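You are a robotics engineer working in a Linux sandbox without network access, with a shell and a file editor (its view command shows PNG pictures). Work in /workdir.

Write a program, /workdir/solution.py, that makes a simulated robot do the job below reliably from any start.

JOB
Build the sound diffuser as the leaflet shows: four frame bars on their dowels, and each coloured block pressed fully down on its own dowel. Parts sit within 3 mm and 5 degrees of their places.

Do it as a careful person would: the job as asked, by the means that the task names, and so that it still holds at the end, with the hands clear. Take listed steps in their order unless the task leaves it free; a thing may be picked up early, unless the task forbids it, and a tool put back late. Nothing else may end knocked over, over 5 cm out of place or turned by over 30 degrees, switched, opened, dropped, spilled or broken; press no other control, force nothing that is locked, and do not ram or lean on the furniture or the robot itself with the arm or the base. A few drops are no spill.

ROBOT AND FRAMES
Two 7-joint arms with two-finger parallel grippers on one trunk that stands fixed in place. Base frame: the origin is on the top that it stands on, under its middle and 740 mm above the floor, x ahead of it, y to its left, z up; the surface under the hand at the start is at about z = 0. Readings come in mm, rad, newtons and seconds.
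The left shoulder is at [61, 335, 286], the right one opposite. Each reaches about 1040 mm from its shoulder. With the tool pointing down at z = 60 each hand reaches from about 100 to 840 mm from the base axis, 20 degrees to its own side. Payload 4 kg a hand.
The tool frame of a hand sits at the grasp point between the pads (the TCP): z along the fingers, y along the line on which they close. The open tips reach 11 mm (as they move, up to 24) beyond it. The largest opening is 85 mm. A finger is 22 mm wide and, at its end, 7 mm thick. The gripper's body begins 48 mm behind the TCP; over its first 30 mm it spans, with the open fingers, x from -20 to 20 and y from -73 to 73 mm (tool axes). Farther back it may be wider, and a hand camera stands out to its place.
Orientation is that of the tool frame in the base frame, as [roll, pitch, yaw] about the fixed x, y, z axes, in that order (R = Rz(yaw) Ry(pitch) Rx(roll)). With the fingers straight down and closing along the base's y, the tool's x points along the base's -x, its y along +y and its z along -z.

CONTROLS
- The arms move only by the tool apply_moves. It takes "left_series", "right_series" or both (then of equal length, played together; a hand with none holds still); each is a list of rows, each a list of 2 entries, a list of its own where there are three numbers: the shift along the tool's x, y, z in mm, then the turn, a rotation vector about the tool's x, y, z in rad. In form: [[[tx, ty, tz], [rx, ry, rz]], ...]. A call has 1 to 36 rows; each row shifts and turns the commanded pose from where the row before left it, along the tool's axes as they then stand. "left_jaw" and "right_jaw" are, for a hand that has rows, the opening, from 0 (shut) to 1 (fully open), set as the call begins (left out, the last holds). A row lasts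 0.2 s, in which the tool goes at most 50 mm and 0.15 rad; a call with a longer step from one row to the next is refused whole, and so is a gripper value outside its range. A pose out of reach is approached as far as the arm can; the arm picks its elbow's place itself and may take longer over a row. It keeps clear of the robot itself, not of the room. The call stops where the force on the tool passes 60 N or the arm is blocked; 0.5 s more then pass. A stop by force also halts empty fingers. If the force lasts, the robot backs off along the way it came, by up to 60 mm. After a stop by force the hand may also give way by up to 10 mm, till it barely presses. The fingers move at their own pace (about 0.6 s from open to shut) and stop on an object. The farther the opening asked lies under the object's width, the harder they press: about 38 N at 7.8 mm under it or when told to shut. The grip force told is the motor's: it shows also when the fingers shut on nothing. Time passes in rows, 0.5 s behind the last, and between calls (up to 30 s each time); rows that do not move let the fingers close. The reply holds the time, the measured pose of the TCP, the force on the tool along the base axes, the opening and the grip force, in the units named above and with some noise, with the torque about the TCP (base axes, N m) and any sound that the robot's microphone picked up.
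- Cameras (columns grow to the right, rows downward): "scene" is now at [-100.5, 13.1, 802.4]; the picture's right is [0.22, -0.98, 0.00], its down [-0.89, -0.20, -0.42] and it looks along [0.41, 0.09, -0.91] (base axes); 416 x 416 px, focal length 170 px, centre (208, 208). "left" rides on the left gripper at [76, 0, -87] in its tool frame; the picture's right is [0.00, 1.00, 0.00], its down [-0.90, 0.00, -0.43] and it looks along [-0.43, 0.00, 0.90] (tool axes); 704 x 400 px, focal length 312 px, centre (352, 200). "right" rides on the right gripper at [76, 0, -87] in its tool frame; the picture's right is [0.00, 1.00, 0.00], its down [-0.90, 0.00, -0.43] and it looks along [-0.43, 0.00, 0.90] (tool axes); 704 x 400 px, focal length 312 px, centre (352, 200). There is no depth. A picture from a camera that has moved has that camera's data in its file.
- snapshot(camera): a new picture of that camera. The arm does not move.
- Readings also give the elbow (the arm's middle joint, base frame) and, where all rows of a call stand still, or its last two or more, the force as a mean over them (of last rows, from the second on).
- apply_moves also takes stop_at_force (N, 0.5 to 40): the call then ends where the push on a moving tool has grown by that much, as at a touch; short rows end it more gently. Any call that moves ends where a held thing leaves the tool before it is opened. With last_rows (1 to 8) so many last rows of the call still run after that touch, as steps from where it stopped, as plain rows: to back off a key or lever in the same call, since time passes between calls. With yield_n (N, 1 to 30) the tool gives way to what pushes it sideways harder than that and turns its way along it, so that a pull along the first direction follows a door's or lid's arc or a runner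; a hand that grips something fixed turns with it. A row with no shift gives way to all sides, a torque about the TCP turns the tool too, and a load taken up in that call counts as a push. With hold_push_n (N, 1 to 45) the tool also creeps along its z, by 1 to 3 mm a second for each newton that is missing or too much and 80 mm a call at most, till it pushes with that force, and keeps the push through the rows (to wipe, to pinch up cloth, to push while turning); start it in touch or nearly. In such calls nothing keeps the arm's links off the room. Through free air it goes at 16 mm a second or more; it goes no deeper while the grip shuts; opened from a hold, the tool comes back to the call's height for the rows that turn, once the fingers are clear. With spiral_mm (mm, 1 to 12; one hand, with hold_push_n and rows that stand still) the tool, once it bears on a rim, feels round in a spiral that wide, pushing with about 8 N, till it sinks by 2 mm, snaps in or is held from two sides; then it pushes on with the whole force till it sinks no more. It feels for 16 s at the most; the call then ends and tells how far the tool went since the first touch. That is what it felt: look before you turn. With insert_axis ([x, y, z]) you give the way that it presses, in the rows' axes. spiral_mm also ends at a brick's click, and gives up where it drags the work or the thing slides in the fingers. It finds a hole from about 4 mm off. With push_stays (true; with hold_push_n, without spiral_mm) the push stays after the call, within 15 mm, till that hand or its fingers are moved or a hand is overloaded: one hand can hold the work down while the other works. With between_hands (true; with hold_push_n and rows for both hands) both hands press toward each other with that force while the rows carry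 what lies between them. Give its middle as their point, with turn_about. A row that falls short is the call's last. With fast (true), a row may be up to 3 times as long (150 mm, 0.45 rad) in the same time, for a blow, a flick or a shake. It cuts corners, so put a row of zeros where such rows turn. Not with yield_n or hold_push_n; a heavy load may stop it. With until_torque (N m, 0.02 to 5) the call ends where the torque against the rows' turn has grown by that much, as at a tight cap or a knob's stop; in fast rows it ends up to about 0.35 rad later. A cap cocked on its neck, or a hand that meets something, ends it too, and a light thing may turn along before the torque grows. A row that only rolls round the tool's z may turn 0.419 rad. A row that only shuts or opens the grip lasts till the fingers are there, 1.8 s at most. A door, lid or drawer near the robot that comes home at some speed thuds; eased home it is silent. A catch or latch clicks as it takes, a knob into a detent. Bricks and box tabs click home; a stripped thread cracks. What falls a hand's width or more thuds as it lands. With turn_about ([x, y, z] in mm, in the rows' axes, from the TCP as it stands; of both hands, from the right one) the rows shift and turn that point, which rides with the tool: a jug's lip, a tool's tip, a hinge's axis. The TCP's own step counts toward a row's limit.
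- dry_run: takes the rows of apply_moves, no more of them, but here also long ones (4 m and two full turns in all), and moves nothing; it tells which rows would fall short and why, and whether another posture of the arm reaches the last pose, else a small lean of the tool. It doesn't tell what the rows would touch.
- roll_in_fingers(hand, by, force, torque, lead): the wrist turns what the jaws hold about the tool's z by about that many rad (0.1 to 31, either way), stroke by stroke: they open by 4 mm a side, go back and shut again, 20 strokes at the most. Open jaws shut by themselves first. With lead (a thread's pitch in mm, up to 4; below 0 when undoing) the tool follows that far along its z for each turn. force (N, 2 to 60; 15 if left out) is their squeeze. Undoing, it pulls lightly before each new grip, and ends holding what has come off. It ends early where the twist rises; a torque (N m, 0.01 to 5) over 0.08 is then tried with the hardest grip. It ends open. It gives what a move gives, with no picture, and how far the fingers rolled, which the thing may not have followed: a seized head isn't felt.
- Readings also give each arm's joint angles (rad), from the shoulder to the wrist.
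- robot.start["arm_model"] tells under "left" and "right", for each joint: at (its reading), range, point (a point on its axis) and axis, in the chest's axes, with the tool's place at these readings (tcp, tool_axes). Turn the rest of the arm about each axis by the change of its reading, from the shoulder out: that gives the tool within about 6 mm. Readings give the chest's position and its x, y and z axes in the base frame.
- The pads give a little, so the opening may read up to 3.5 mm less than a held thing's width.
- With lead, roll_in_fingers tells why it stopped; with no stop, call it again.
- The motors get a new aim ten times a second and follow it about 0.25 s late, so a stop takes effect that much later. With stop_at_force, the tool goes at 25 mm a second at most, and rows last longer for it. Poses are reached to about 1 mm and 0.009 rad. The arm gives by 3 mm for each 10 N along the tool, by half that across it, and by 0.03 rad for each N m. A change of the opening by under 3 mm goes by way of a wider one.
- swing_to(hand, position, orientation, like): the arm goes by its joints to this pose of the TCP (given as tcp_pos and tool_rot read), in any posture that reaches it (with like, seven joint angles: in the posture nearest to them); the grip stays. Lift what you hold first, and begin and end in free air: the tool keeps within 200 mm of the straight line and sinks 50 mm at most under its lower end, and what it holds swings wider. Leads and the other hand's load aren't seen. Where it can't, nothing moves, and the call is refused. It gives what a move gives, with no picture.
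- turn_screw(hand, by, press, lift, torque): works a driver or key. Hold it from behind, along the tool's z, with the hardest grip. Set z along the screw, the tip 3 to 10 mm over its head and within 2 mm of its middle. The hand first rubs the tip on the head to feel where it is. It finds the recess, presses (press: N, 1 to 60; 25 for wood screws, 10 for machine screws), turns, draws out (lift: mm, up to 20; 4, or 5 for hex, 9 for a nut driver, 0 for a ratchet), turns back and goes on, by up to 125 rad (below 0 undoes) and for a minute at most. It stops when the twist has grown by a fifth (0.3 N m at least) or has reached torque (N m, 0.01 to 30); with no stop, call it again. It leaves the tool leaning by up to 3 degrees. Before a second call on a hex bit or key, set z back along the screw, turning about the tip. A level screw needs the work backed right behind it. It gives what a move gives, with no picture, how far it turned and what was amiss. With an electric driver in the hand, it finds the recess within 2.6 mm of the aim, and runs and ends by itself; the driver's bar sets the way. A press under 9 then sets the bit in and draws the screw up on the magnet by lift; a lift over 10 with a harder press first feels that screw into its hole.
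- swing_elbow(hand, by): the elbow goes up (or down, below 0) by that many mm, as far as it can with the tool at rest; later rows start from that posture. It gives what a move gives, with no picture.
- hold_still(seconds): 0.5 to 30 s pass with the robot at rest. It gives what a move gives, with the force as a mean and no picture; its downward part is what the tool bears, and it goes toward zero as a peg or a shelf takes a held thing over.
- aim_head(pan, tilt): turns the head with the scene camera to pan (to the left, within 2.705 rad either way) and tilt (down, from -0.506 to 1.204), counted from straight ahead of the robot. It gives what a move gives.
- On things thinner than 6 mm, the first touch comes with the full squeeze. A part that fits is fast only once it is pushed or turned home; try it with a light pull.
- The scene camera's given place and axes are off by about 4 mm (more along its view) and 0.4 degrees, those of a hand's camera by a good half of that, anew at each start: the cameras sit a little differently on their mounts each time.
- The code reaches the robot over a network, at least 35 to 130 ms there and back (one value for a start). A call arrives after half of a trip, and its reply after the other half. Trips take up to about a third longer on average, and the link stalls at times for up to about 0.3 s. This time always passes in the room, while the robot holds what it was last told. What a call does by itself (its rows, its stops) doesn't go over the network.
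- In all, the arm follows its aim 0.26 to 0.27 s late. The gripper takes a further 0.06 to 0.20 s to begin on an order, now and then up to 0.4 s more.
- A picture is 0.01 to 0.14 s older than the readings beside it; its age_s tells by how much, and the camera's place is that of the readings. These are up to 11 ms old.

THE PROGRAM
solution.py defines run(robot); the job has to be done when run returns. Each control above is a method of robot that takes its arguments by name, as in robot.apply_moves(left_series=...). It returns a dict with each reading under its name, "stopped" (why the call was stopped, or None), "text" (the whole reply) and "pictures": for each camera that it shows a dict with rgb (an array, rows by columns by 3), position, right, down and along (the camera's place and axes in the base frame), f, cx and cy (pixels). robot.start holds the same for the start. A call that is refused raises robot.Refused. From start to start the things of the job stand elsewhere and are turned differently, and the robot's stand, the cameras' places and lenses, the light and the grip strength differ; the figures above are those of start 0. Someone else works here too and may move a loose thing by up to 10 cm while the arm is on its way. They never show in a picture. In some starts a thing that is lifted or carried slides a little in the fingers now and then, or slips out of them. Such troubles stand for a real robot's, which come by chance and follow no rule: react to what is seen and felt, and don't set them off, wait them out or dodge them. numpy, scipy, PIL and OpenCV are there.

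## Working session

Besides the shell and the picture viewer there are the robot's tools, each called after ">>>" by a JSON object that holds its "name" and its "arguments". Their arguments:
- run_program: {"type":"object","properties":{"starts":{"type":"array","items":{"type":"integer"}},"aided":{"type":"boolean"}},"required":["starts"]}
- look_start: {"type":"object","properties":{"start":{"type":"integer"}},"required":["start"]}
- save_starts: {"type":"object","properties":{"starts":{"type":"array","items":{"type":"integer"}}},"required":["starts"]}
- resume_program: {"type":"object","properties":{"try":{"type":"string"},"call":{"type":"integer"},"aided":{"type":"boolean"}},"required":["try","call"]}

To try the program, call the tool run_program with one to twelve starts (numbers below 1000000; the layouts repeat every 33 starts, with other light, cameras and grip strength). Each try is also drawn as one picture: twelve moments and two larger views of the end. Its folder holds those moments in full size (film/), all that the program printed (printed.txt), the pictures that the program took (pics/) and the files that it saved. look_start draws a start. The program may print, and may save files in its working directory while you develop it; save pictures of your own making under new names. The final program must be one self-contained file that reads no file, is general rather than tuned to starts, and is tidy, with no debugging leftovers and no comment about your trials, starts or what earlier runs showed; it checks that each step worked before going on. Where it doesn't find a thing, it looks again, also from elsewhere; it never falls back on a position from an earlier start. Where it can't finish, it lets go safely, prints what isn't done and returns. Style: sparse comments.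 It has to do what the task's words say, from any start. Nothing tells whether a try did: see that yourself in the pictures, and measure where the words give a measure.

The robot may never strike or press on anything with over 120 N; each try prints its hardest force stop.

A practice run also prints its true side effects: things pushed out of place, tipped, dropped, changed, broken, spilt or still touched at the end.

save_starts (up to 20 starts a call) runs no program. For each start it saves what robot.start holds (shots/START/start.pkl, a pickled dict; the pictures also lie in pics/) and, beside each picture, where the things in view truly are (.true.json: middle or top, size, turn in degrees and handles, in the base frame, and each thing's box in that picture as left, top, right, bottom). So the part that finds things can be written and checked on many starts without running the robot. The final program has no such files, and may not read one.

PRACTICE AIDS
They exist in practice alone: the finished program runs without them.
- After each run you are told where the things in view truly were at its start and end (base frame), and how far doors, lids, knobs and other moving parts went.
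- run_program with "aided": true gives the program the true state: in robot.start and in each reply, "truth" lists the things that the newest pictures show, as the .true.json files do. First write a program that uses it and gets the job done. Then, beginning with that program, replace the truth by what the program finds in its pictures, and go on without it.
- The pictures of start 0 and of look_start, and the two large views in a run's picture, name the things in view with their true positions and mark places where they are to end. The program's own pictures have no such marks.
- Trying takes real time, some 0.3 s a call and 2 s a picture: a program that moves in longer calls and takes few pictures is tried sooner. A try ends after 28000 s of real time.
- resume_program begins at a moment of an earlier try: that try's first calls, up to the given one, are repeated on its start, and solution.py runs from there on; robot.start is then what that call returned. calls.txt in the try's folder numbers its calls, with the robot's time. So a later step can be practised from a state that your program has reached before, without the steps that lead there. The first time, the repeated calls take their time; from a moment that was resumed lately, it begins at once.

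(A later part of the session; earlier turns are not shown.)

```bash
cd /workdir && ls && wc -l src/* && cat mk.py && cat src/a_geom.py src/b_view.py
```

```text
ba0.py
col0.py
colours.txt
core.py
data
dbg.txt
dev.py
ed.py
fitcol.py
lg.sh
lib0.py
lib1.py
mk.py
mont.py
pics
runs
shots
solution.py
src
start0
t1.py
t10.py
t11.py
t12.py
t13.py
t14.py
t15.py
t2.py
t3.py
t4.py
t5.py
t6.py
t7.py
t8.py
t9.py
tmp
truth0.py
vis0.py
  217 src/a_geom.py
  125 src/b_view.py
  167 src/c_find.py
  232 src/d_scene.py
  280 src/e_plan.py
  165 src/f_rig.py
  589 src/g_job.py
 1775 total
import sys,re
from fitcol import build
s=build();a=[x for x in sys.argv[1:] if x!='final']+['0','0','0']
if 'final' in sys.argv: s=''.join(l for l in s.splitlines(True) if not l.rstrip().endswith('#D'))
else: s+=open('/workdir/dbg.txt').read().replace('DROP_RATE',a[0]).replace('DROP_MAX',a[1]).replace('DROP_SEED',a[2])
open('/workdir/solution.py','w').write(s)
compile(s,'solution.py','exec');print(len(s.splitlines()),'lines')
"""Builds the sound diffuser tile: frame bars first, then the blocks from the shortest to the tallest."""
import copy
import functools
import itertools
import math

import cv2
import numpy as np
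from scipy import ndimage
from scipy.spatial.transform import Rotation

PI = math.pi
HANDS = ("left", "right")

# The kit, in mm. PATTERN is the leaflet's view from above, with the board's label at the bottom.
PATTERN = (("black", "orange", "teal", "white"),
           ("white", "teal", None, "black"),
           ("teal", "black", "orange", "teal"),
           ("orange", None, "white", "orange"))
SIZE = {"bar": (168, 18, 18), "white": (36, 36, 35), "orange": (36, 36, 60), "teal": (36, 36, 85),
        "black": (36, 36, 110), "board": (187, 187, 20)}
STEPS = ("bar", "white", "orange", "teal", "black")
PITCH = 37.4
BAR_PLACE = (-9.1, 84.3)
BAR_HOLES = (-54.7, 54.7)
BOARD_TOP, DOWEL_TOP, DOWEL_RADIUS = 20.0, 30.0, 3.4
BLOCK_CHAMFER, BEVEL = 1.5, 0.5

# The robot, in mm.
SHOULDER = {"left": np.array([60.0, 330.0, 286.0]), "right": np.array([60.0, -330.0, 286.0])}
UPPER_ARM, FOREARM, WRIST = 420.8, 314.4, 309.5
CAMERA_PLACE = {"left": (75.8, 0.0, -86.6), "right": (75.7, 0.0, -88.4)}
CAMERA_TILT = 0.4449


def pose(at=(0, 0, 0), turn=(0, 0, 0)):
    T = np.eye(4)
    T[:3, :3] = Rotation.from_rotvec(turn).as_matrix()
    T[:3, 3] = at
    return T


def flat(x, y, z, yaw):
    return pose((x, y, z), (0, 0, yaw))


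def raised(T, by):
    return pose((0, 0, by)) @ T


def inv(T):
    out = np.eye(4)
    out[:3, :3] = T[:3, :3].T
    out[:3, 3] = -T[:3, :3].T @ T[:3, 3]
    return out


def carry(T, points):
    return np.asarray(points, float) @ T[:3, :3].T + T[:3, 3]


def yaw_of(T):
    return math.atan2(T[1, 0], T[0, 0])


def wrap(angle, period=2 * PI):
    return (angle + period / 2) % period - period / 2


def gap(A, B):
    return float(np.linalg.norm(A[:3, 3] - B[:3, 3]))


def angle(A, B):
    return float(Rotation.from_matrix(A[:3, :3].T @ B[:3, :3]).magnitude())


CORNERS = np.array(list(itertools.product((-1.0, 1.0), repeat=3)))


class Box:
    """A box with its middle and axes at T. A part's holes open toward its -z."""

    def __init__(self, T, size, kind=None):
        self.T, self.size, self.kind = T, np.array(size, float), kind

    def at(self, T):
        return Box(T, self.size, self.kind)

    @property
    def middle(self):
        return self.T[:3, 3]

    @property
    def top(self):
        return float(self.corners()[:, 2].max())

    @property
    def bottom(self):
        return float(self.corners()[:, 2].min())

    def corners(self, grow=0.0):
        return carry(self.T, CORNERS * (self.size / 2 + grow))

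    def distance(self, points):
        q = np.abs(carry(inv(self.T), points)) - self.size / 2
        return np.linalg.norm(np.maximum(q, 0), axis=-1) + np.minimum(q.max(-1), 0)

    def hides(self, eye, points, grow=0.0):
        back = inv(self.T)
        origin = carry(back, eye)
        ray = carry(back, points) - origin + 1e-9
        a, b = (-self.size / 2 - grow - origin) / ray, (self.size / 2 + grow - origin) / ray
        enter, leave = np.minimum(a, b).max(-1), np.maximum(a, b).min(-1)
        return (enter < leave) & (enter < 1) & (leave > 0)

    def surface(self, step, centred=False):
        """The corners or the centres of a grid's cells on the faces, and normals as long as each point's area."""
        points, normals = [], []
        for axis, sign in itertools.product(range(3), (-1, 1)):
            lines = [np.linspace(-s / 2, s / 2, math.ceil(s / step) + 1) for s in self.size]
            lines = [(line[1:] + line[:-1]) / 2 if centred else line for line in lines]
            lines[axis] = [sign * self.size[axis] / 2]
            face = np.stack(np.meshgrid(*lines), -1).reshape(-1, 3)
            area = self.size.prod() / self.size[axis] / len(face)
            points.append(carry(self.T, face))
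            normals.append(np.tile(sign * area * self.T[:3, axis], (len(face), 1)))
        return np.vstack(points), np.vstack(normals)

    def edges(self, eye, step):
        """Points on the edges that face the eye, their directions, and which lie on the outline."""
        half, local = self.size / 2, carry(inv(self.T), eye)
        near = np.linalg.norm(local) < 200
        points, tangents, outline = [], [], []
        for (axis, i, j), si, sj in itertools.product(((0, 1, 2), (1, 0, 2), (2, 0, 1)), (-1, 1), (-1, 1)):
            faces = (si * local[i] > half[i], sj * local[j] > half[j])
            cut = BLOCK_CHAMFER * (j == 2 and sj > 0) if self.kind in STEPS[1:] else BEVEL
            slope = si * local[i] + sj * local[j] > half[i] + half[j] - cut
            if all(faces):
                insets = [(0, cut), (cut, 0)] if near and cut > 1 else [(cut / 2, cut / 2)]
            else:
                insets = [(0, cut) if faces[0] != slope else (cut, 0)] * any(faces)
            along = np.linspace(-half[axis] + 3, half[axis] - 3, max(3, round(self.size[axis] / step)))
            for di, dj in insets:
                line = np.zeros((len(along), 3))
                line[:, axis], line[:, i], line[:, j] = along, si * (half[i] - di), sj * (half[j] - dj)
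                points.append(line)
                tangents.append(np.tile(self.T[:3, axis], (len(along), 1)))
                outline.append(np.full(len(along), not all(faces)))
        return carry(self.T, np.vstack(points)), np.vstack(tangents), np.concatenate(outline)


def span(x, y, z):
    return Box(pose([np.mean(r) for r in (x, y, z)]), [abs(r[1] - r[0]) for r in (x, y, z)])


def strut(a, b, width, thickness):
    """A box from a to b whose width lies level or, for a strut in the plane x = 0, along x."""
    a, b = np.asarray(a, float), np.asarray(b, float)
    z = (b - a) / np.linalg.norm(b - a)
    x = np.array([1.0, 0, 0]) if abs(z[0]) < 1e-6 else np.array([-z[1], z[0], 0]) / math.hypot(z[0], z[1])
    T = pose((a + b) / 2)
    T[:3, :3] = np.column_stack([x, np.cross(z, x), z])
    return Box(T, (width, thickness, np.linalg.norm(b - a)))


def tip_reach(width):
    """How far the fingertips lie beyond the TCP at this opening."""
    return math.sqrt(57.0 ** 2 - (width / 2 - 5.5) ** 2) - 32.9


def fingers(width):
    """The fingers and their links, in the tool frame."""
    y, tip = width / 2, tip_reach(width)
    out = []
    for s in (-1, 1):
        out += [span((-11, 11), (s * y, s * (y + 7.5)), (tip - 38, tip)),
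                span((-11, 11), (s * (y + 7), s * (y + 14)), (tip - 40, tip - 6)),
                strut((0, s * (y + 7), tip - 38), (0, s * 13, -88), 39, 13),
                strut((0, s * (y + 5), tip - 43), (0, s * (y + 30), tip - 50), 27, 11),
                strut((0, s * (y + 26), tip - 45), (0, s * (56 + 0.14 * width), tip - 102), 27, 13)]
    return out


HAND_BODY = (span((-20, 20), (-40, 40), (-80, -48)), span((-38, 38), (-40, 40), (-330, -78)),
             span((-57, -35), (-20, 20), (-126, -79)), span((35, 96), (-23, 23), (-120, -76)))
HEAD_POLE = span((-75, 42), (-45, 45), (0, 190))
COLUMNS = [Box(flat(*SHOULDER[hand][:2], 170, turn), (62, 62, 340)) for hand in HANDS for turn in (0, PI / 4)]


def kit_places():
    """Each part's place on the board, in the order of the leaflet's steps."""
    places = [Box(flat(0, 0, 0, k * PI / 2) @ flat(*BAR_PLACE, BOARD_TOP + 9, 0), SIZE["bar"], "bar")
              for k in range(4)]
    for kind, (row, col) in itertools.product(STEPS, np.ndindex(4, 4)):
        if PATTERN[row][col] == kind:
            T = flat((col - 1.5) * PITCH, (1.5 - row) * PITCH, BOARD_TOP + SIZE[kind][2] / 2, 0)
            places.append(Box(T, SIZE[kind], kind))
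    return places


def holes(part):
    offsets = BAR_HOLES if part.kind == "bar" else (0.0,)
    return carry(part.T, [(x, 0, -part.size[2] / 2) for x in offsets])


PLACES = kit_places()
PLATE = Box(flat(0, 0, BOARD_TOP / 2, 0), SIZE["board"], "board")

TABLE = span((-2000, 2000), (-2000, 2000), (-200, 0))
STANCES = [pose(turn=turn) for turn in ((0, 0, 0), (0, PI / 2, 0), (0, -PI / 2, 0), (PI / 2, 0, 0), (-PI / 2, 0, 0),
                                        (PI, 0, 0))]


def standing(kind, stance, x, y, yaw):
    height = abs(stance[2, :3]) @ SIZE[kind]
    return Box(flat(x, y, height / 2, yaw) @ stance, SIZE[kind], kind)

# Colours as (log G, log G/B, log R/G) relative to the table's: mean, spreads, correlations (12, 13, 23).
COLOURS = {
#COL#
}
OTHER_COLOUR = 0.02


def log_colour(rgb):
    r, g, b = np.moveaxis(np.log(cv2.GaussianBlur(rgb, (0, 0), 0.7).astype(np.float32) + 4), -1, 0)
    return np.stack([g, g - b, r - g], -1)


def colour_odds(rgb, table):
    """For each colour class, how likely each pixel belongs to it."""
    colour, density = log_colour(rgb) - table, {}
    for name, (mean, spread, (ab, ac, bc)) in COLOURS.items():
        cov = np.outer(spread, spread) * np.array([[1, ab, ac], [ab, 1, bc], [ac, bc, 1]])
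        off = cv2.transform(colour - np.float32(mean), np.linalg.inv(np.linalg.cholesky(cov)))
        off[..., 2] *= (rgb[..., 0] < 248) | (off[..., 2] > 0)
        d2 = cv2.transform(off * off, np.ones((1, 3)))
        density[name] = np.float32(0.07 / math.sqrt(np.linalg.det(cov))) * cv2.pow(1 + d2 / 7, -5)
    density["white"] += np.float32(20) * ((rgb[..., 1] > 240) & (rgb[..., 2] > 205))
    total = sum(density.values()) + OTHER_COLOUR
    return {name: d / total for name, d in density.items()}


def sample(image, pixels, outside=0):
    """The image at (column, row) positions, counted from the picture's corner."""
    shape = pixels.shape[:-1]
    grid = (pixels.reshape(-1, 2) - 0.5).astype(np.float32)
    count = len(grid)
    grid = np.vstack([grid, np.zeros((512 - count % 512, 2), np.float32)]).reshape(-1, 512, 2)
    out = cv2.remap(image, grid, None, cv2.INTER_LINEAR, borderValue=outside)
    return out.reshape(-1, *image.shape[2:])[:count].reshape(shape + image.shape[2:])


class Camera:
    """What has been learnt about a hand camera: how it sits on its mount and how it renders the table."""

    def __init__(self, hand):
        self.error = np.eye(4)
        self.table = None
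        self.mount = pose(CAMERA_PLACE[hand], (0, -CAMERA_TILT, 0)) @ pose(turn=(0, 0, PI / 2))


class View:
    """A hand camera's picture, with the robot's own parts masked out."""

    def __init__(self, picture, camera, width, links):
        self.camera = camera
        self.rgb = np.ascontiguousarray(picture["rgb"])
        self.image = self.rgb.astype(np.float32)
        self.f, self.centre = picture["f"], np.array([picture["cx"], picture["cy"]])
        self.given = pose(picture["position"])
        self.given[:3, :3] = Rotation.from_matrix(
            np.column_stack([picture[k] for k in ("right", "down", "along")])).as_matrix()
        self.tool = self.given @ inv(camera.mount)
        grippers = [finger.at(self.tool @ finger.T) for finger in fingers(width)]
        self.clear = (1 - self.cover(links, 4)) * (1 - self.cover(grippers, 2.5))
        self._odds = None

    @property
    def T(self):
        return self.given @ self.camera.error

    @property
    def eye(self):
        return self.T[:3, 3]

    @property
    def odds(self):
        if self._odds is None:
            self._odds = colour_odds(self.rgb, self.camera.table)
        return self._odds

    def project(self, points, T=None):
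        q = carry(inv(self.T if T is None else T), points)
        return q[..., :2] / np.maximum(q[..., 2:], 1.0) * self.f + self.centre

    def shows(self, points, blockers=()):
        """Which points lie in the picture, hidden neither by the robot nor by the blockers."""
        pixels = self.project(points)
        seen = (sample(self.clear, pixels) > 0.99) & (abs(pixels - self.centre) < self.centre - 4).all(-1)
        for box in blockers:
            if seen.any():
                seen[seen] = ~box.hides(self.eye, points[seen], 1.5)
        return seen

    def cover(self, boxes, grow=0.0):
        mask = np.zeros(self.rgb.shape[:2], np.float32)
        for box in boxes:
            points = Box(box.T, box.size + 2 * grow).surface(60)[0]
            points = points[carry(inv(self.T), points)[:, 2] > 12]
            if len(points) > 2:
                hull = cv2.convexHull(np.round((self.project(points) - 0.5) * 4).astype(np.int32))
                cv2.fillConvexPoly(mask, hull, 1.0, cv2.LINE_8, 2)
        return mask


def table_colour(views):
    points = np.stack(np.meshgrid(np.arange(90, 480, 6.0), np.arange(-260, 460, 6.0), [0.0]), -1).reshape(-1, 3)
    colours = []
    for view in views:
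        pixels = view.project(points)
        colours.append(sample(log_colour(view.rgb), pixels)[sample(view.clear, pixels) > 0.99])
    colours = np.vstack(colours)
    middle = np.median(colours, 0)
    return np.median(colours[np.abs(colours - middle) @ (0, 1, 3) < 0.3], 0).astype(np.float32)


def arm_links(model, reading):
    """Boxes round the links of both arms, from their joint readings."""
    links = [HEAD_POLE]
    for hand in HANDS:
        arm, T, joints = model[hand], pose(reading["chest position"]), []
        for at, point, axis, q in zip(arm["at"], arm["point"], arm["axis"], reading[hand + "_joint angles"]):
            joints.append(carry(T, point))
            T = T @ pose(point) @ pose(turn=np.multiply(axis, q - at)) @ pose(np.negative(point))
        foot = joints[0] * (1, 1, 0)
        for turn in (0, PI / 4):
            links.append(Box(flat(*foot[:2], 170, turn), (78, 78, 340)))
        links.append(strut(joints[1], joints[3], 110, 100))
    return links
```

```bash
cd /workdir && cat src/c_find.py
```

```text
TABLE_AREA = ((-10.0, 650.0), (-540.0, 700.0))
CELL = 3.0
ON_TABLE = (20, 20, 0, 0, 0, 0.5)


def ground_grid(area):
    return np.stack(np.meshgrid(np.arange(*area[0], CELL), np.arange(*area[1], CELL), [0.0]), -1)[:, :, 0]


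def around(point, radius):
    return [(max(c - radius, low), min(c + radius, high)) for c, (low, high) in zip(point, TABLE_AREA)]


def occupancy(views, kinds, heights, grid):
    """How well the pictures agree that these colours fill the column over each cell."""
    agree, doubt = 0, 0.4
    for view in views:
        own = sum(view.odds[k] for k in kinds)
        hiding = sum(view.odds[k] for k in STEPS if k not in kinds)
        evidence = np.dstack([own, 1 - own - 0.85 * hiding]) * view.clear[..., None]
        column = np.array([sample(evidence, view.project(grid + (0, 0, z))) for z in heights])
        against = column[..., 1].max(0)
        agree, doubt = agree + column[..., 0].mean(0) * (1 - against), doubt + against
    return agree / (agree + doubt)


def footprints(filled, grid, length, width, least):
    """Places for a rectangle in an occupancy map that score at least so much, best first, as (x, y, yaw)."""
    radius = math.ceil((math.hypot(length, width) / 2 + 12) / CELL)
    y, x = np.mgrid[-radius:radius + 1, -radius:radius + 1] * CELL
    period = PI / 2 if length == width else PI
    yaws = np.linspace(0, period, math.ceil(period * length / 9), endpoint=False)
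    scores = []
    for yaw in yaws:
        c, s = math.cos(yaw), math.sin(yaw)
        out = np.maximum(abs(c * x + s * y) - length / 2, abs(c * y - s * x) - width / 2)
        inside, ring = np.clip(-out / CELL, 0, 1), np.clip(np.minimum(out, 11 - out) / CELL, 0, 1)
        kernel = np.float32(inside / inside.sum() - ring / ring.sum())
        scores.append(cv2.filter2D(filled, -1, kernel))
    best, which = np.max(scores, 0), np.argmax(scores, 0)
    while best.max() > least:
        cell = np.unravel_index(best.argmax(), best.shape)
        yaw = yaws[which[cell]]
        yield (*grid[cell][:2], yaw)
        best[Box(flat(*grid[cell], yaw), (1.5 * length, 1.5 * width, 1)).distance(grid) < 0] = 0


class Shape:
    """Rigidly joined boxes and bare dowels, in their own frame."""

    def __init__(self, boxes, dowels=()):
        self.boxes, self.dowels = boxes, np.reshape(dowels, (-1, 3))

    def edges(self, T, view, blockers):
        """Visible edge points and directions in the shape's frame, and which are on dowels."""
        eye = carry(inv(T), view.eye)
        step = max(4.0, np.linalg.norm(eye) / 60)
        lines = [box.edges(eye, step) + (np.array(i),) for i, box in enumerate(self.boxes)]
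        turns = np.arange(10) * PI / 5
        spokes = np.column_stack([np.cos(turns), np.sin(turns), 0 * turns])
        for dowel in self.dowels:
            top = np.array([*dowel[:2], DOWEL_TOP])
            lines.append((top + DOWEL_RADIUS * spokes, np.cross((0, 0, 1), spokes), None, -1))
        points, tangents = (np.vstack([line[i] for line in lines]) for i in (0, 1))
        owner = np.concatenate([np.full(len(line[0]), line[3]) for line in lines])
        keep = view.shows(carry(T, points), blockers)
        for i, box in enumerate(self.boxes):
            keep &= (owner == i) | ~box.hides(eye, points, 1.0 if i else -1.0)
        return points[keep], tangents[keep], owner[keep] < 0


def plain(part):
    return Shape([part.at(np.eye(4))])


def assembly(filled):
    dowels = [hole for i, place in enumerate(PLACES) if i not in filled for hole in holes(place)]
    return Shape([PLATE] + [PLACES[i] for i in filled], dowels)


def find_edges(view, points, tangents, dowel, reach):
    """For model edge points: the picture's normals, the offsets to the nearest edges (px), their strengths."""
    pixels = view.project(points)
    along = view.project(points + tangents) - pixels
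    along /= np.linalg.norm(along, axis=1, keepdims=True) + 1e-9
    normal = np.column_stack([-along[:, 1], along[:, 0]])
    reach = np.maximum(1.2, reach * view.f / np.linalg.norm(points - view.eye, axis=1))[:, None]
    steps = np.arange(-math.ceil(reach.max() * 1.4) - 1, math.ceil(reach.max() * 1.4) + 1.1, 0.5)
    line = pixels[:, None] + steps[:, None] * normal[:, None]
    profile = sum(sample(view.image, line + side * along[:, None]) for side in (-0.8, 0, 0.8)) / 3
    change = (profile[:, 2:] - profile[:, :-2]) / np.sqrt(profile.mean((1, 2), keepdims=True) + 20)
    slope = np.where(dowel[:, None], np.maximum(-change.sum(2), 0) / math.sqrt(3), np.linalg.norm(change, axis=2))
    middle, steps = slope[:, 1:-1], steps[2:-2]
    peaks = (middle >= slope[:, :-2]) & (middle > slope[:, 2:])
    score = peaks * np.sqrt(middle) * np.exp(-(steps / reach) ** 2)
    rows, best = np.arange(len(points)), score.argmax(1)
    before, peak, after = (slope[rows, best + i] for i in range(3))
    offset = steps[best] + 0.25 * np.clip((after - before) / np.maximum(2 * peak - before - after, 1e-6), -1, 1)
    return normal, offset, np.clip(peak * (score.max(1) > 0) - 0.15, 0, 1), reach[:, 0]


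def refine(T, shape, views, blockers=(), freedom=ON_TABLE, reaches=(6, 4, 2.5, 1.5, 1), camera=None):
    """Moves the shape till its edges meet those in the pictures. Gives the pose and the share of edges met.

    freedom holds the expected errors along and about the shape's axes; with camera, its mount is fitted too.
    """
    scale = np.array([*freedom, *((2.5,) * 3 + (0.005,) * 3 if camera else (0,) * 6)], float)
    moved, support, count = np.zeros(12), 0.0, 0
    visible = []
    for i, reach in enumerate(reaches):
        if i in (0, 2):
            visible = [(view, *shape.edges(T, view, blockers)) for view in views]
        rows = []
        for view, points, tangents, dowel in (v for v in visible if len(v[1])):
            world = carry(T, points)
            normal, offset, strength, width = find_edges(view, world, tangents @ T[:3, :3].T, dowel, reach)
            q = carry(inv(view.T), world)
            pull = np.column_stack([normal, -(normal * q[:, :2]).sum(1) / q[:, 2]]) * view.f / q[:, 2:]
            own = pull @ view.T[:3, :3].T @ T[:3, :3]
            rows.append(np.column_stack([own, np.cross(points, own), -pull, -np.cross(q, pull), offset,
                                         strength * np.where(dowel, reach < 3, 1), width]))
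        if not rows:
            return T, 0.0, 0
        rows = np.vstack(rows)
        slopes, (offset, strength, width) = rows[:, :12] * scale, rows[:, 12:].T
        step = np.zeros(12)
        for narrowing in (0.8, 0.5, 0.4):
            weight = strength / (1 + ((offset - slopes @ step) / (narrowing * width)) ** 2)
            step = np.linalg.solve((slopes.T * weight) @ slopes + np.eye(12), (slopes.T * weight) @ offset - moved)
        moved += step
        support = float(np.mean((abs(offset - slopes @ step) < 0.8 * width) * np.minimum(1, 3 * strength)))
        step, count = step * scale, len(rows)
        T = T @ pose(step[:3], step[3:6])
        if camera:
            camera.error = camera.error @ pose(step[6:9], step[9:])
    return T, support, count


def colour_match(part, views, blockers=()):
    """How much of the part's visible surface has its colour, and how much of the rim just outside it."""
    inner = Box(part.T, part.size - 5).surface(7)
    inside, outside = [], []
    for view in views:
        points = inner[0][((view.eye - inner[0]) * inner[1]).sum(1) > 0]
        rim, _, outline = Box(part.T, part.size + 9).edges(view.eye, 7)
        for found, spots in ((inside, points), (outside, rim[outline])):
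            found.extend(sample(view.odds[part.kind], view.project(spots))[view.shows(spots, blockers)])
    return (float(np.mean(inside)), float(np.mean(outside))) if len(inside) > 12 and outside else (0.0, 0.0)


def unexplained(view, kind, known):
    """Above 0 where the picture has this colour and no known thing accounts for it, below 0 where it lacks it."""
    odds = view.odds[kind] - 0.5
    hidden = view.cover([box for box in known if box.kind in STEPS]) * (odds < 0)
    return odds * view.clear * (1 - 0.6 * hidden) * (1 - view.cover([box for box in known if box.kind == kind], 2))


def coverage(part, poses, view, image, step):
    """For each pose, the sum of the image over the part's silhouette."""
    points, normals = part.at(np.eye(4)).surface(step, centred=True)
    local = inv(view.T) @ np.asarray(poses)
    turn = local[:, :3, :3].transpose(0, 2, 1)
    q = points @ turn + local[:, None, :3, 3]
    area = np.maximum(-(q * (normals @ turn)).sum(-1), 0) / np.maximum(q[..., 2], 20) ** 3
    return (area * sample(image, view.project(q, np.eye(4)))).sum(1)
```

```bash
cd /workdir && cat src/d_scene.py
```

```text
LEAFLET_SIZE, LEAFLET_LEAN = (40.0, 424.0, 320.0), 0.35


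def find_leaflets(views):
    """Boxes round the standing leaflets: a long white foot with white leaning back over it."""
    grid, half = ground_grid(((380, 680), (-700, 1100))), round(LEAFLET_SIZE[1] / 2 / CELL)

    def whiteness(heights):
        seen = sum(sample(np.dstack([v.odds["white"] * v.clear, v.clear]), v.project(grid + (z * LEAFLET_LEAN, 0, z)))
                   for v in views for z in heights)
        return seen[..., 0] / (seen[..., 1] + 0.1), seen[..., 1] > 0.9

    white, seen = whiteness((2,))
    foot = cv2.filter2D(white, -1, np.float32([[-1] * 5 + [0] + [1] * 5]) / 5)
    foot = foot * (whiteness(range(10, 200, 20))[0] > 0.25) - np.float32(0.15) * seen
    shifts, scores, found = range(-12, 13), [], []
    for shift in shifts:
        line = cv2.line(np.zeros((2 * half + 1, 25), np.float32), (12 + shift, 0), (12 - shift, 2 * half), 1.0)
        scores.append(cv2.filter2D(foot, -1, line / line.sum(), borderType=cv2.BORDER_CONSTANT) - 0.001 * abs(shift))
    score, which = np.max(scores, 0), np.argmax(scores, 0)
    while score.max() > 0.04 and len(found) < 2:
        cell = np.unravel_index(score.argmax(), score.shape)
        T = flat(*grid[cell], shifts[which[cell]] / half) @ pose(turn=(0, LEAFLET_LEAN, 0))
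        found.append(Box(T @ pose((LEAFLET_SIZE[0] / 2, 0, LEAFLET_SIZE[2] / 2)), LEAFLET_SIZE))
        score[abs(grid[..., 1] - grid[cell][1]) < LEAFLET_SIZE[1]] = 0
    return found


def behind(leaflets, part):
    places = [carry(inv(leaflet.T), part.middle) + (leaflet.size[0] / 2, 0, 0) for leaflet in leaflets]
    return any(x > -15 and abs(y) < LEAFLET_SIZE[1] / 2 + 5 for x, y, _ in places)


class Clutter(Box):
    """Whatever else lies on the table. Its height is not known, so it is shunned the more the lower one gets."""

    def __init__(self, views, known):
        super().__init__(pose(), (4000, 4000, 100))
        grid, seen = ground_grid(TABLE_AREA), 0.3
        for view in views:
            shown = view.clear * (1 - view.cover(known, 3))
            seen = seen + sample(np.dstack([view.odds["table"] * shown, shown]), view.project(grid))
        covered = ndimage.binary_opening(seen[..., 0] < 0.25 * seen[..., 1], iterations=4)
        self.room = np.float32(CELL * ndimage.distance_transform_edt(~ndimage.binary_fill_holes(covered)))

    def distance(self, points):
        across = sample(self.room, (points[..., :2] - np.min(TABLE_AREA, 1)) / CELL + 0.5)
        return np.maximum(across, points[..., 2] / 6)


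def dowel_marks(T, views, blockers):
    """How plainly a dowel's top shows on each of the 16 block positions."""
    marks = np.zeros((4, 4))
    for row, col in np.ndindex(4, 4):
        dowel, seen = Shape([], [((col - 1.5) * PITCH, (1.5 - row) * PITCH, 0)]), []
        for view in views:
            points, tangents, on_dowel = dowel.edges(T, view, blockers)
            if len(points):
                _, offset, strength, reach = find_edges(view, carry(T, points), tangents @ T[:3, :3].T, on_dowel, 1)
                seen.extend(strength * (abs(offset) < reach))
        marks[row, col] = np.mean(seen) if seen else np.nan
    return marks


def orient_board(T, views, blockers):
    """Turns the board's frame so that its two empty positions lie as in the leaflet. Gives the margin too."""
    marks = dowel_marks(T, views, blockers)
    marks = np.nan_to_num(marks / np.nanmedian(marks), nan=0.5)
    empty = np.array([[kind is None for kind in row] for row in PATTERN])
    misfit = [marks[np.rot90(empty, k)].mean() for k in range(4)]
    return T @ flat(0, 0, 0, int(np.argmin(misfit)) * PI / 2), float(np.diff(np.sort(misfit))[0])


def find_board(views, filled=(), area=TABLE_AREA):
    """The board's pose up to a quarter turn, or None."""
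    grid = ground_grid(area)
    kinds = {"board"} | {PLACES[i].kind for i in filled}
    for x, y, yaw in footprints(occupancy(views, kinds, (BOARD_TOP,), grid), grid, *SIZE["board"][:2], 0.35):
        return refine(flat(x, y, 0, yaw), Shape([PLATE]), views)[0]
    return None


def lean(part):
    return math.acos(min(1.0, abs(part.T[2, :3]).max()))


def rests(part):
    """Whether the part lies or stands flat on the table."""
    return lean(part) < 0.004 and abs(part.bottom) < 0.2


def settled(part, known):
    """The poses near that of a leaning part in which it lies flat on something."""
    up = max((sign * axis for axis in part.T[:3, :3].T for sign in (1, -1)), key=lambda axis: axis[2])
    turn = np.cross(up, (0, 0, 1)) / np.sinc(lean(part) / PI)
    laid = part.at(pose(part.middle, turn) @ pose(-part.middle) @ part.T)
    heights = {0, DOWEL_TOP} | {round(box.top) for box in known if box.distance(part.middle) < 60}
    return [laid.at(raised(laid.T, z - laid.bottom)) for z in heights if abs(z - laid.bottom) < 9 and lean(part) < 0.5]


def fit_part(part, views, blockers, reaches=(6, 4, 2.5, 1.5), rim=1.0):
    """Fits a loose part to the pictures. Gives it with how well it matches, from 0 to 1."""
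    upward = abs(part.T[2, :3]) > 0.7
    freedom = (*np.where(upward, 0, 20), *np.where(upward, 0.5, 0))
    if not rests(part):
        freedom = np.multiply((1, 1, 1, 0.015, 0.015, 0.015), len(views))
    T, support, _ = refine(part.T, plain(part), views, blockers, freedom, reaches)
    inside, outside = colour_match(part.at(T), views, blockers)
    return part.at(T), support * max(0.0, inside - rim * outside)


def in_sight(part, views, blockers):
    points = part.surface(20)[0]
    return any(view.shows(points, blockers).mean() > 0.7 for view in views)


def overlap(a, b):
    return gap(a.T, b.T) < 200 and b.distance(a.surface(9)[0]).min() < -4


def on_table(views, kind, stance, grid):
    """Where a part may rest on the table in this stance, the likeliest first."""
    length, width, height = abs(stance[:3, :3] @ SIZE[kind]).round()
    filled = occupancy(views, [kind], (2, height / 2, height - 2), grid)
    for x, y, yaw in footprints(filled, grid, length, width, 0.15):
        yield standing(kind, stance, x, y, yaw)


def tumbled(views, kind, known, near):
    """Where a part may lean on other things or lie on them, round the given boxes."""
    images = [cv2.GaussianBlur(unexplained(view, kind, known), (0, 0), 1.5) for view in views]
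    grid = ground_grid(TABLE_AREA)[::2, ::2]
    cells = np.array([grid + (0, 0, z) for z in (15, 35, 60, 90, 125)])
    votes = sum(sample(image, view.project(cells)) for view, image in zip(views, images))
    votes = ndimage.gaussian_filter(votes, (0, 1.2, 1.2))
    votes *= np.min([box.distance(cells[0]) for box in near], 0) < 70
    part, rng = Box(np.eye(4), SIZE[kind], kind), np.random.default_rng(0)
    while votes.max() > 0.3:
        seed = cells[np.unravel_index(votes.argmax(), votes.shape)]
        votes[np.linalg.norm(cells - seed, axis=-1) < 55] = 0
        sights = sorted((np.linalg.norm(view.eye - seed), i) for i, view in enumerate(views) if view.shows(seed[None]))
        solid = [TABLE] + [box for box in known if box.distance(seed) < part.size.max()]
        poses = np.array([pose(seed)] * 20)
        for spread, swing in ((12, 2), (12, 0.6), (9, 0.4), (7, 0.25), (5, 0.15), (3, 0.1), (2, 0.06), (1.5, 0.03)):
            trials = np.repeat(poses, 20, 0)
            trials[:, :3, :3] = trials[:, :3, :3] @ Rotation.from_rotvec(rng.normal(0, swing, (400, 3))).as_matrix()
            trials[:, :3, 3] += rng.normal(0, spread, (400, 3))
            trials = np.vstack([poses, trials])
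            points = part.surface(30)[0] @ trials[:, :3, :3].transpose(0, 2, 1) + trials[:, None, :3, 3]
            score = 15 * len(sights[:6]) * np.min([box.distance(points).min(1) for box in solid], 0).clip(max=0)
            for distance, i in sights[:6]:
                score += distance ** 2 * coverage(part, trials, views[i], images[i], 10)
            poses = trials[np.argsort(-score)[:20]]
        yield part.at(poses[0])


def find_parts(views, wanted, known, leaflets, near=(), was_there=lambda part: False):
    """The loose parts in the pictures. wanted gives their number by kind; known things are no candidates.

    With near, the boxes round which a part may have fallen, they are sought in any pose, else only upright.
    """
    grid, candidates, solid = ground_grid(TABLE_AREA), [], [*known, *COLUMNS]
    for kind, count in wanted.items():
        searches = [(on_table(views, kind, STANCES[0], grid), count + 7)]
        if near and kind not in ("bar", "white"):
            searches.append((on_table(views, kind, STANCES[1], grid), count + 7))
        if near:
            searches.append((itertools.islice(tumbled(views, kind, known, near), count + 4), count + 2))
        for parts, limit in searches:
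            free = (p for p in parts if not behind(leaflets, p) and not any(overlap(p, box) for box in solid))
            candidates += [fit_part(part, views, known) for part in itertools.islice(free, limit)]
    candidates += [fit_part(laid, views, known) for part, _ in candidates if not rests(part)
                   for laid in settled(part, known)]
    found = []
    for part, match in sorted(candidates, key=lambda c: -c[1] - 0.06 * rests(c[0]) - 0.06 * (lean(c[0]) < 0.06)):
        if match > 0.1 and sum(p.kind == part.kind for p in found) < wanted[part.kind]:
            if not any(overlap(part, box) for box in found + solid):
                part, match = fit_part(part, views, [*known, *found], (4, 2.5, 1.5))
                part.match = match  #D
                if match > 0.27 and not was_there(part):
                    found.append(part)
    return found


def sides(part):
    """The poses that look the same but for where the holes are."""
    return [part.at(part.T @ stance) for stance in STANCES if abs(abs(stance[:3, :3]) @ part.size - part.size).max() < 2]


def hole_sight(part, view, blockers):
    """How large each of the part's holes would appear."""
    ray = view.eye - holes(part)
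    distance = np.linalg.norm(ray, axis=1)
    facing = -ray @ part.T[:3, 2] / distance
    return view.shows(holes(part), blockers) * (facing > 0.3) * facing * (300 / distance) ** 2


def hole_mark(part, views, blockers):
    """How far the shades at the part's holes lie outside those of the face round them, and how well they were seen."""
    spokes = np.array([(math.cos(a), math.sin(a), 0) for a in np.arange(24) * PI / 12]) @ part.T[:3, :3].T
    marks, weights = [], []
    for view in views:
        for hole, weight in zip(holes(part), hole_sight(part, view, blockers)):
            rings = hole + np.multiply.outer((1, 2, 3, 6.5), spokes)
            shade = np.log(sample(view.image, view.project(rings)).mean(-1) + 8)
            marks.append(np.sqrt(np.mean((shade[:3] - shade[:3].clip(shade[3].min(), shade[3].max())) ** 2)))
            weights.append(weight)
    return np.average([0.04, *marks], weights=[0.15, *weights]), sum(weights)


def fit_held(held, view, known):
    """How the part sits in the fingers, where it may have slid or turned, and the share of its edges met."""
    image, closing = np.maximum(unexplained(view, held.kind, known), -0.15), abs(held.T[1, :3]) > 0.7
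    guesses = [(0, 0, 0.7, 0.002)] + [(slide, tilt, 5, swing) for slide in range(-24, 29, 4) for tilt, swing in
                                      ((0, 0.002), (0, 0.1), (0.14, 0.1), (-0.14, 0.1), (0.3, 0.1), (-0.3, 0.1))]
    poses, measures = [], []
    for slide, tilt, give, swing in guesses:
        guess = view.tool @ pose((0, 0, 12), (0, tilt, 0)) @ pose((0, 0, slide - 12)) @ held.T
        freedom = (*np.where(closing, 1, give), *np.where(closing, swing, 0.008))
        T, support, count = refine(guess, plain(held), [view], known, freedom, (3, 2, 1.3, 0.9, 0.6))
        poses.append(inv(view.tool) @ T)
        shift = carry(poses[-1] @ inv(held.T), (0, 0, 12)) - (0, 0, 12)
        doubt = (0.11 * (give > 1) + 0.2 * swing + 0.15 * angle(poses[-1], held.T)
                 + 0.01 * abs(shift[0]) + 0.002 * max(0, -shift[2]))
        measures.append((support, count, coverage(held, [T], view, image, 6)[0], doubt))
    support, count, covered, doubt = np.transpose(measures)
    edges = (support - 0.44) * (0.55 + 0.45 * count / max(count.max(), 1))
    best = np.argmax(edges + 0.27 * covered / max(covered.max(), 1e-6) - doubt)
    note("  held", holes(held.at(poses[best])).mean(0) - holes(held).mean(0), Rotation.from_matrix((poses[best] @ inv(held.T))[:3, :3]).as_rotvec(degrees=True), support[0], support[best], "SLIP" * int(best > 0))  #D
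    return held.at(poses[best]), support[best]
```

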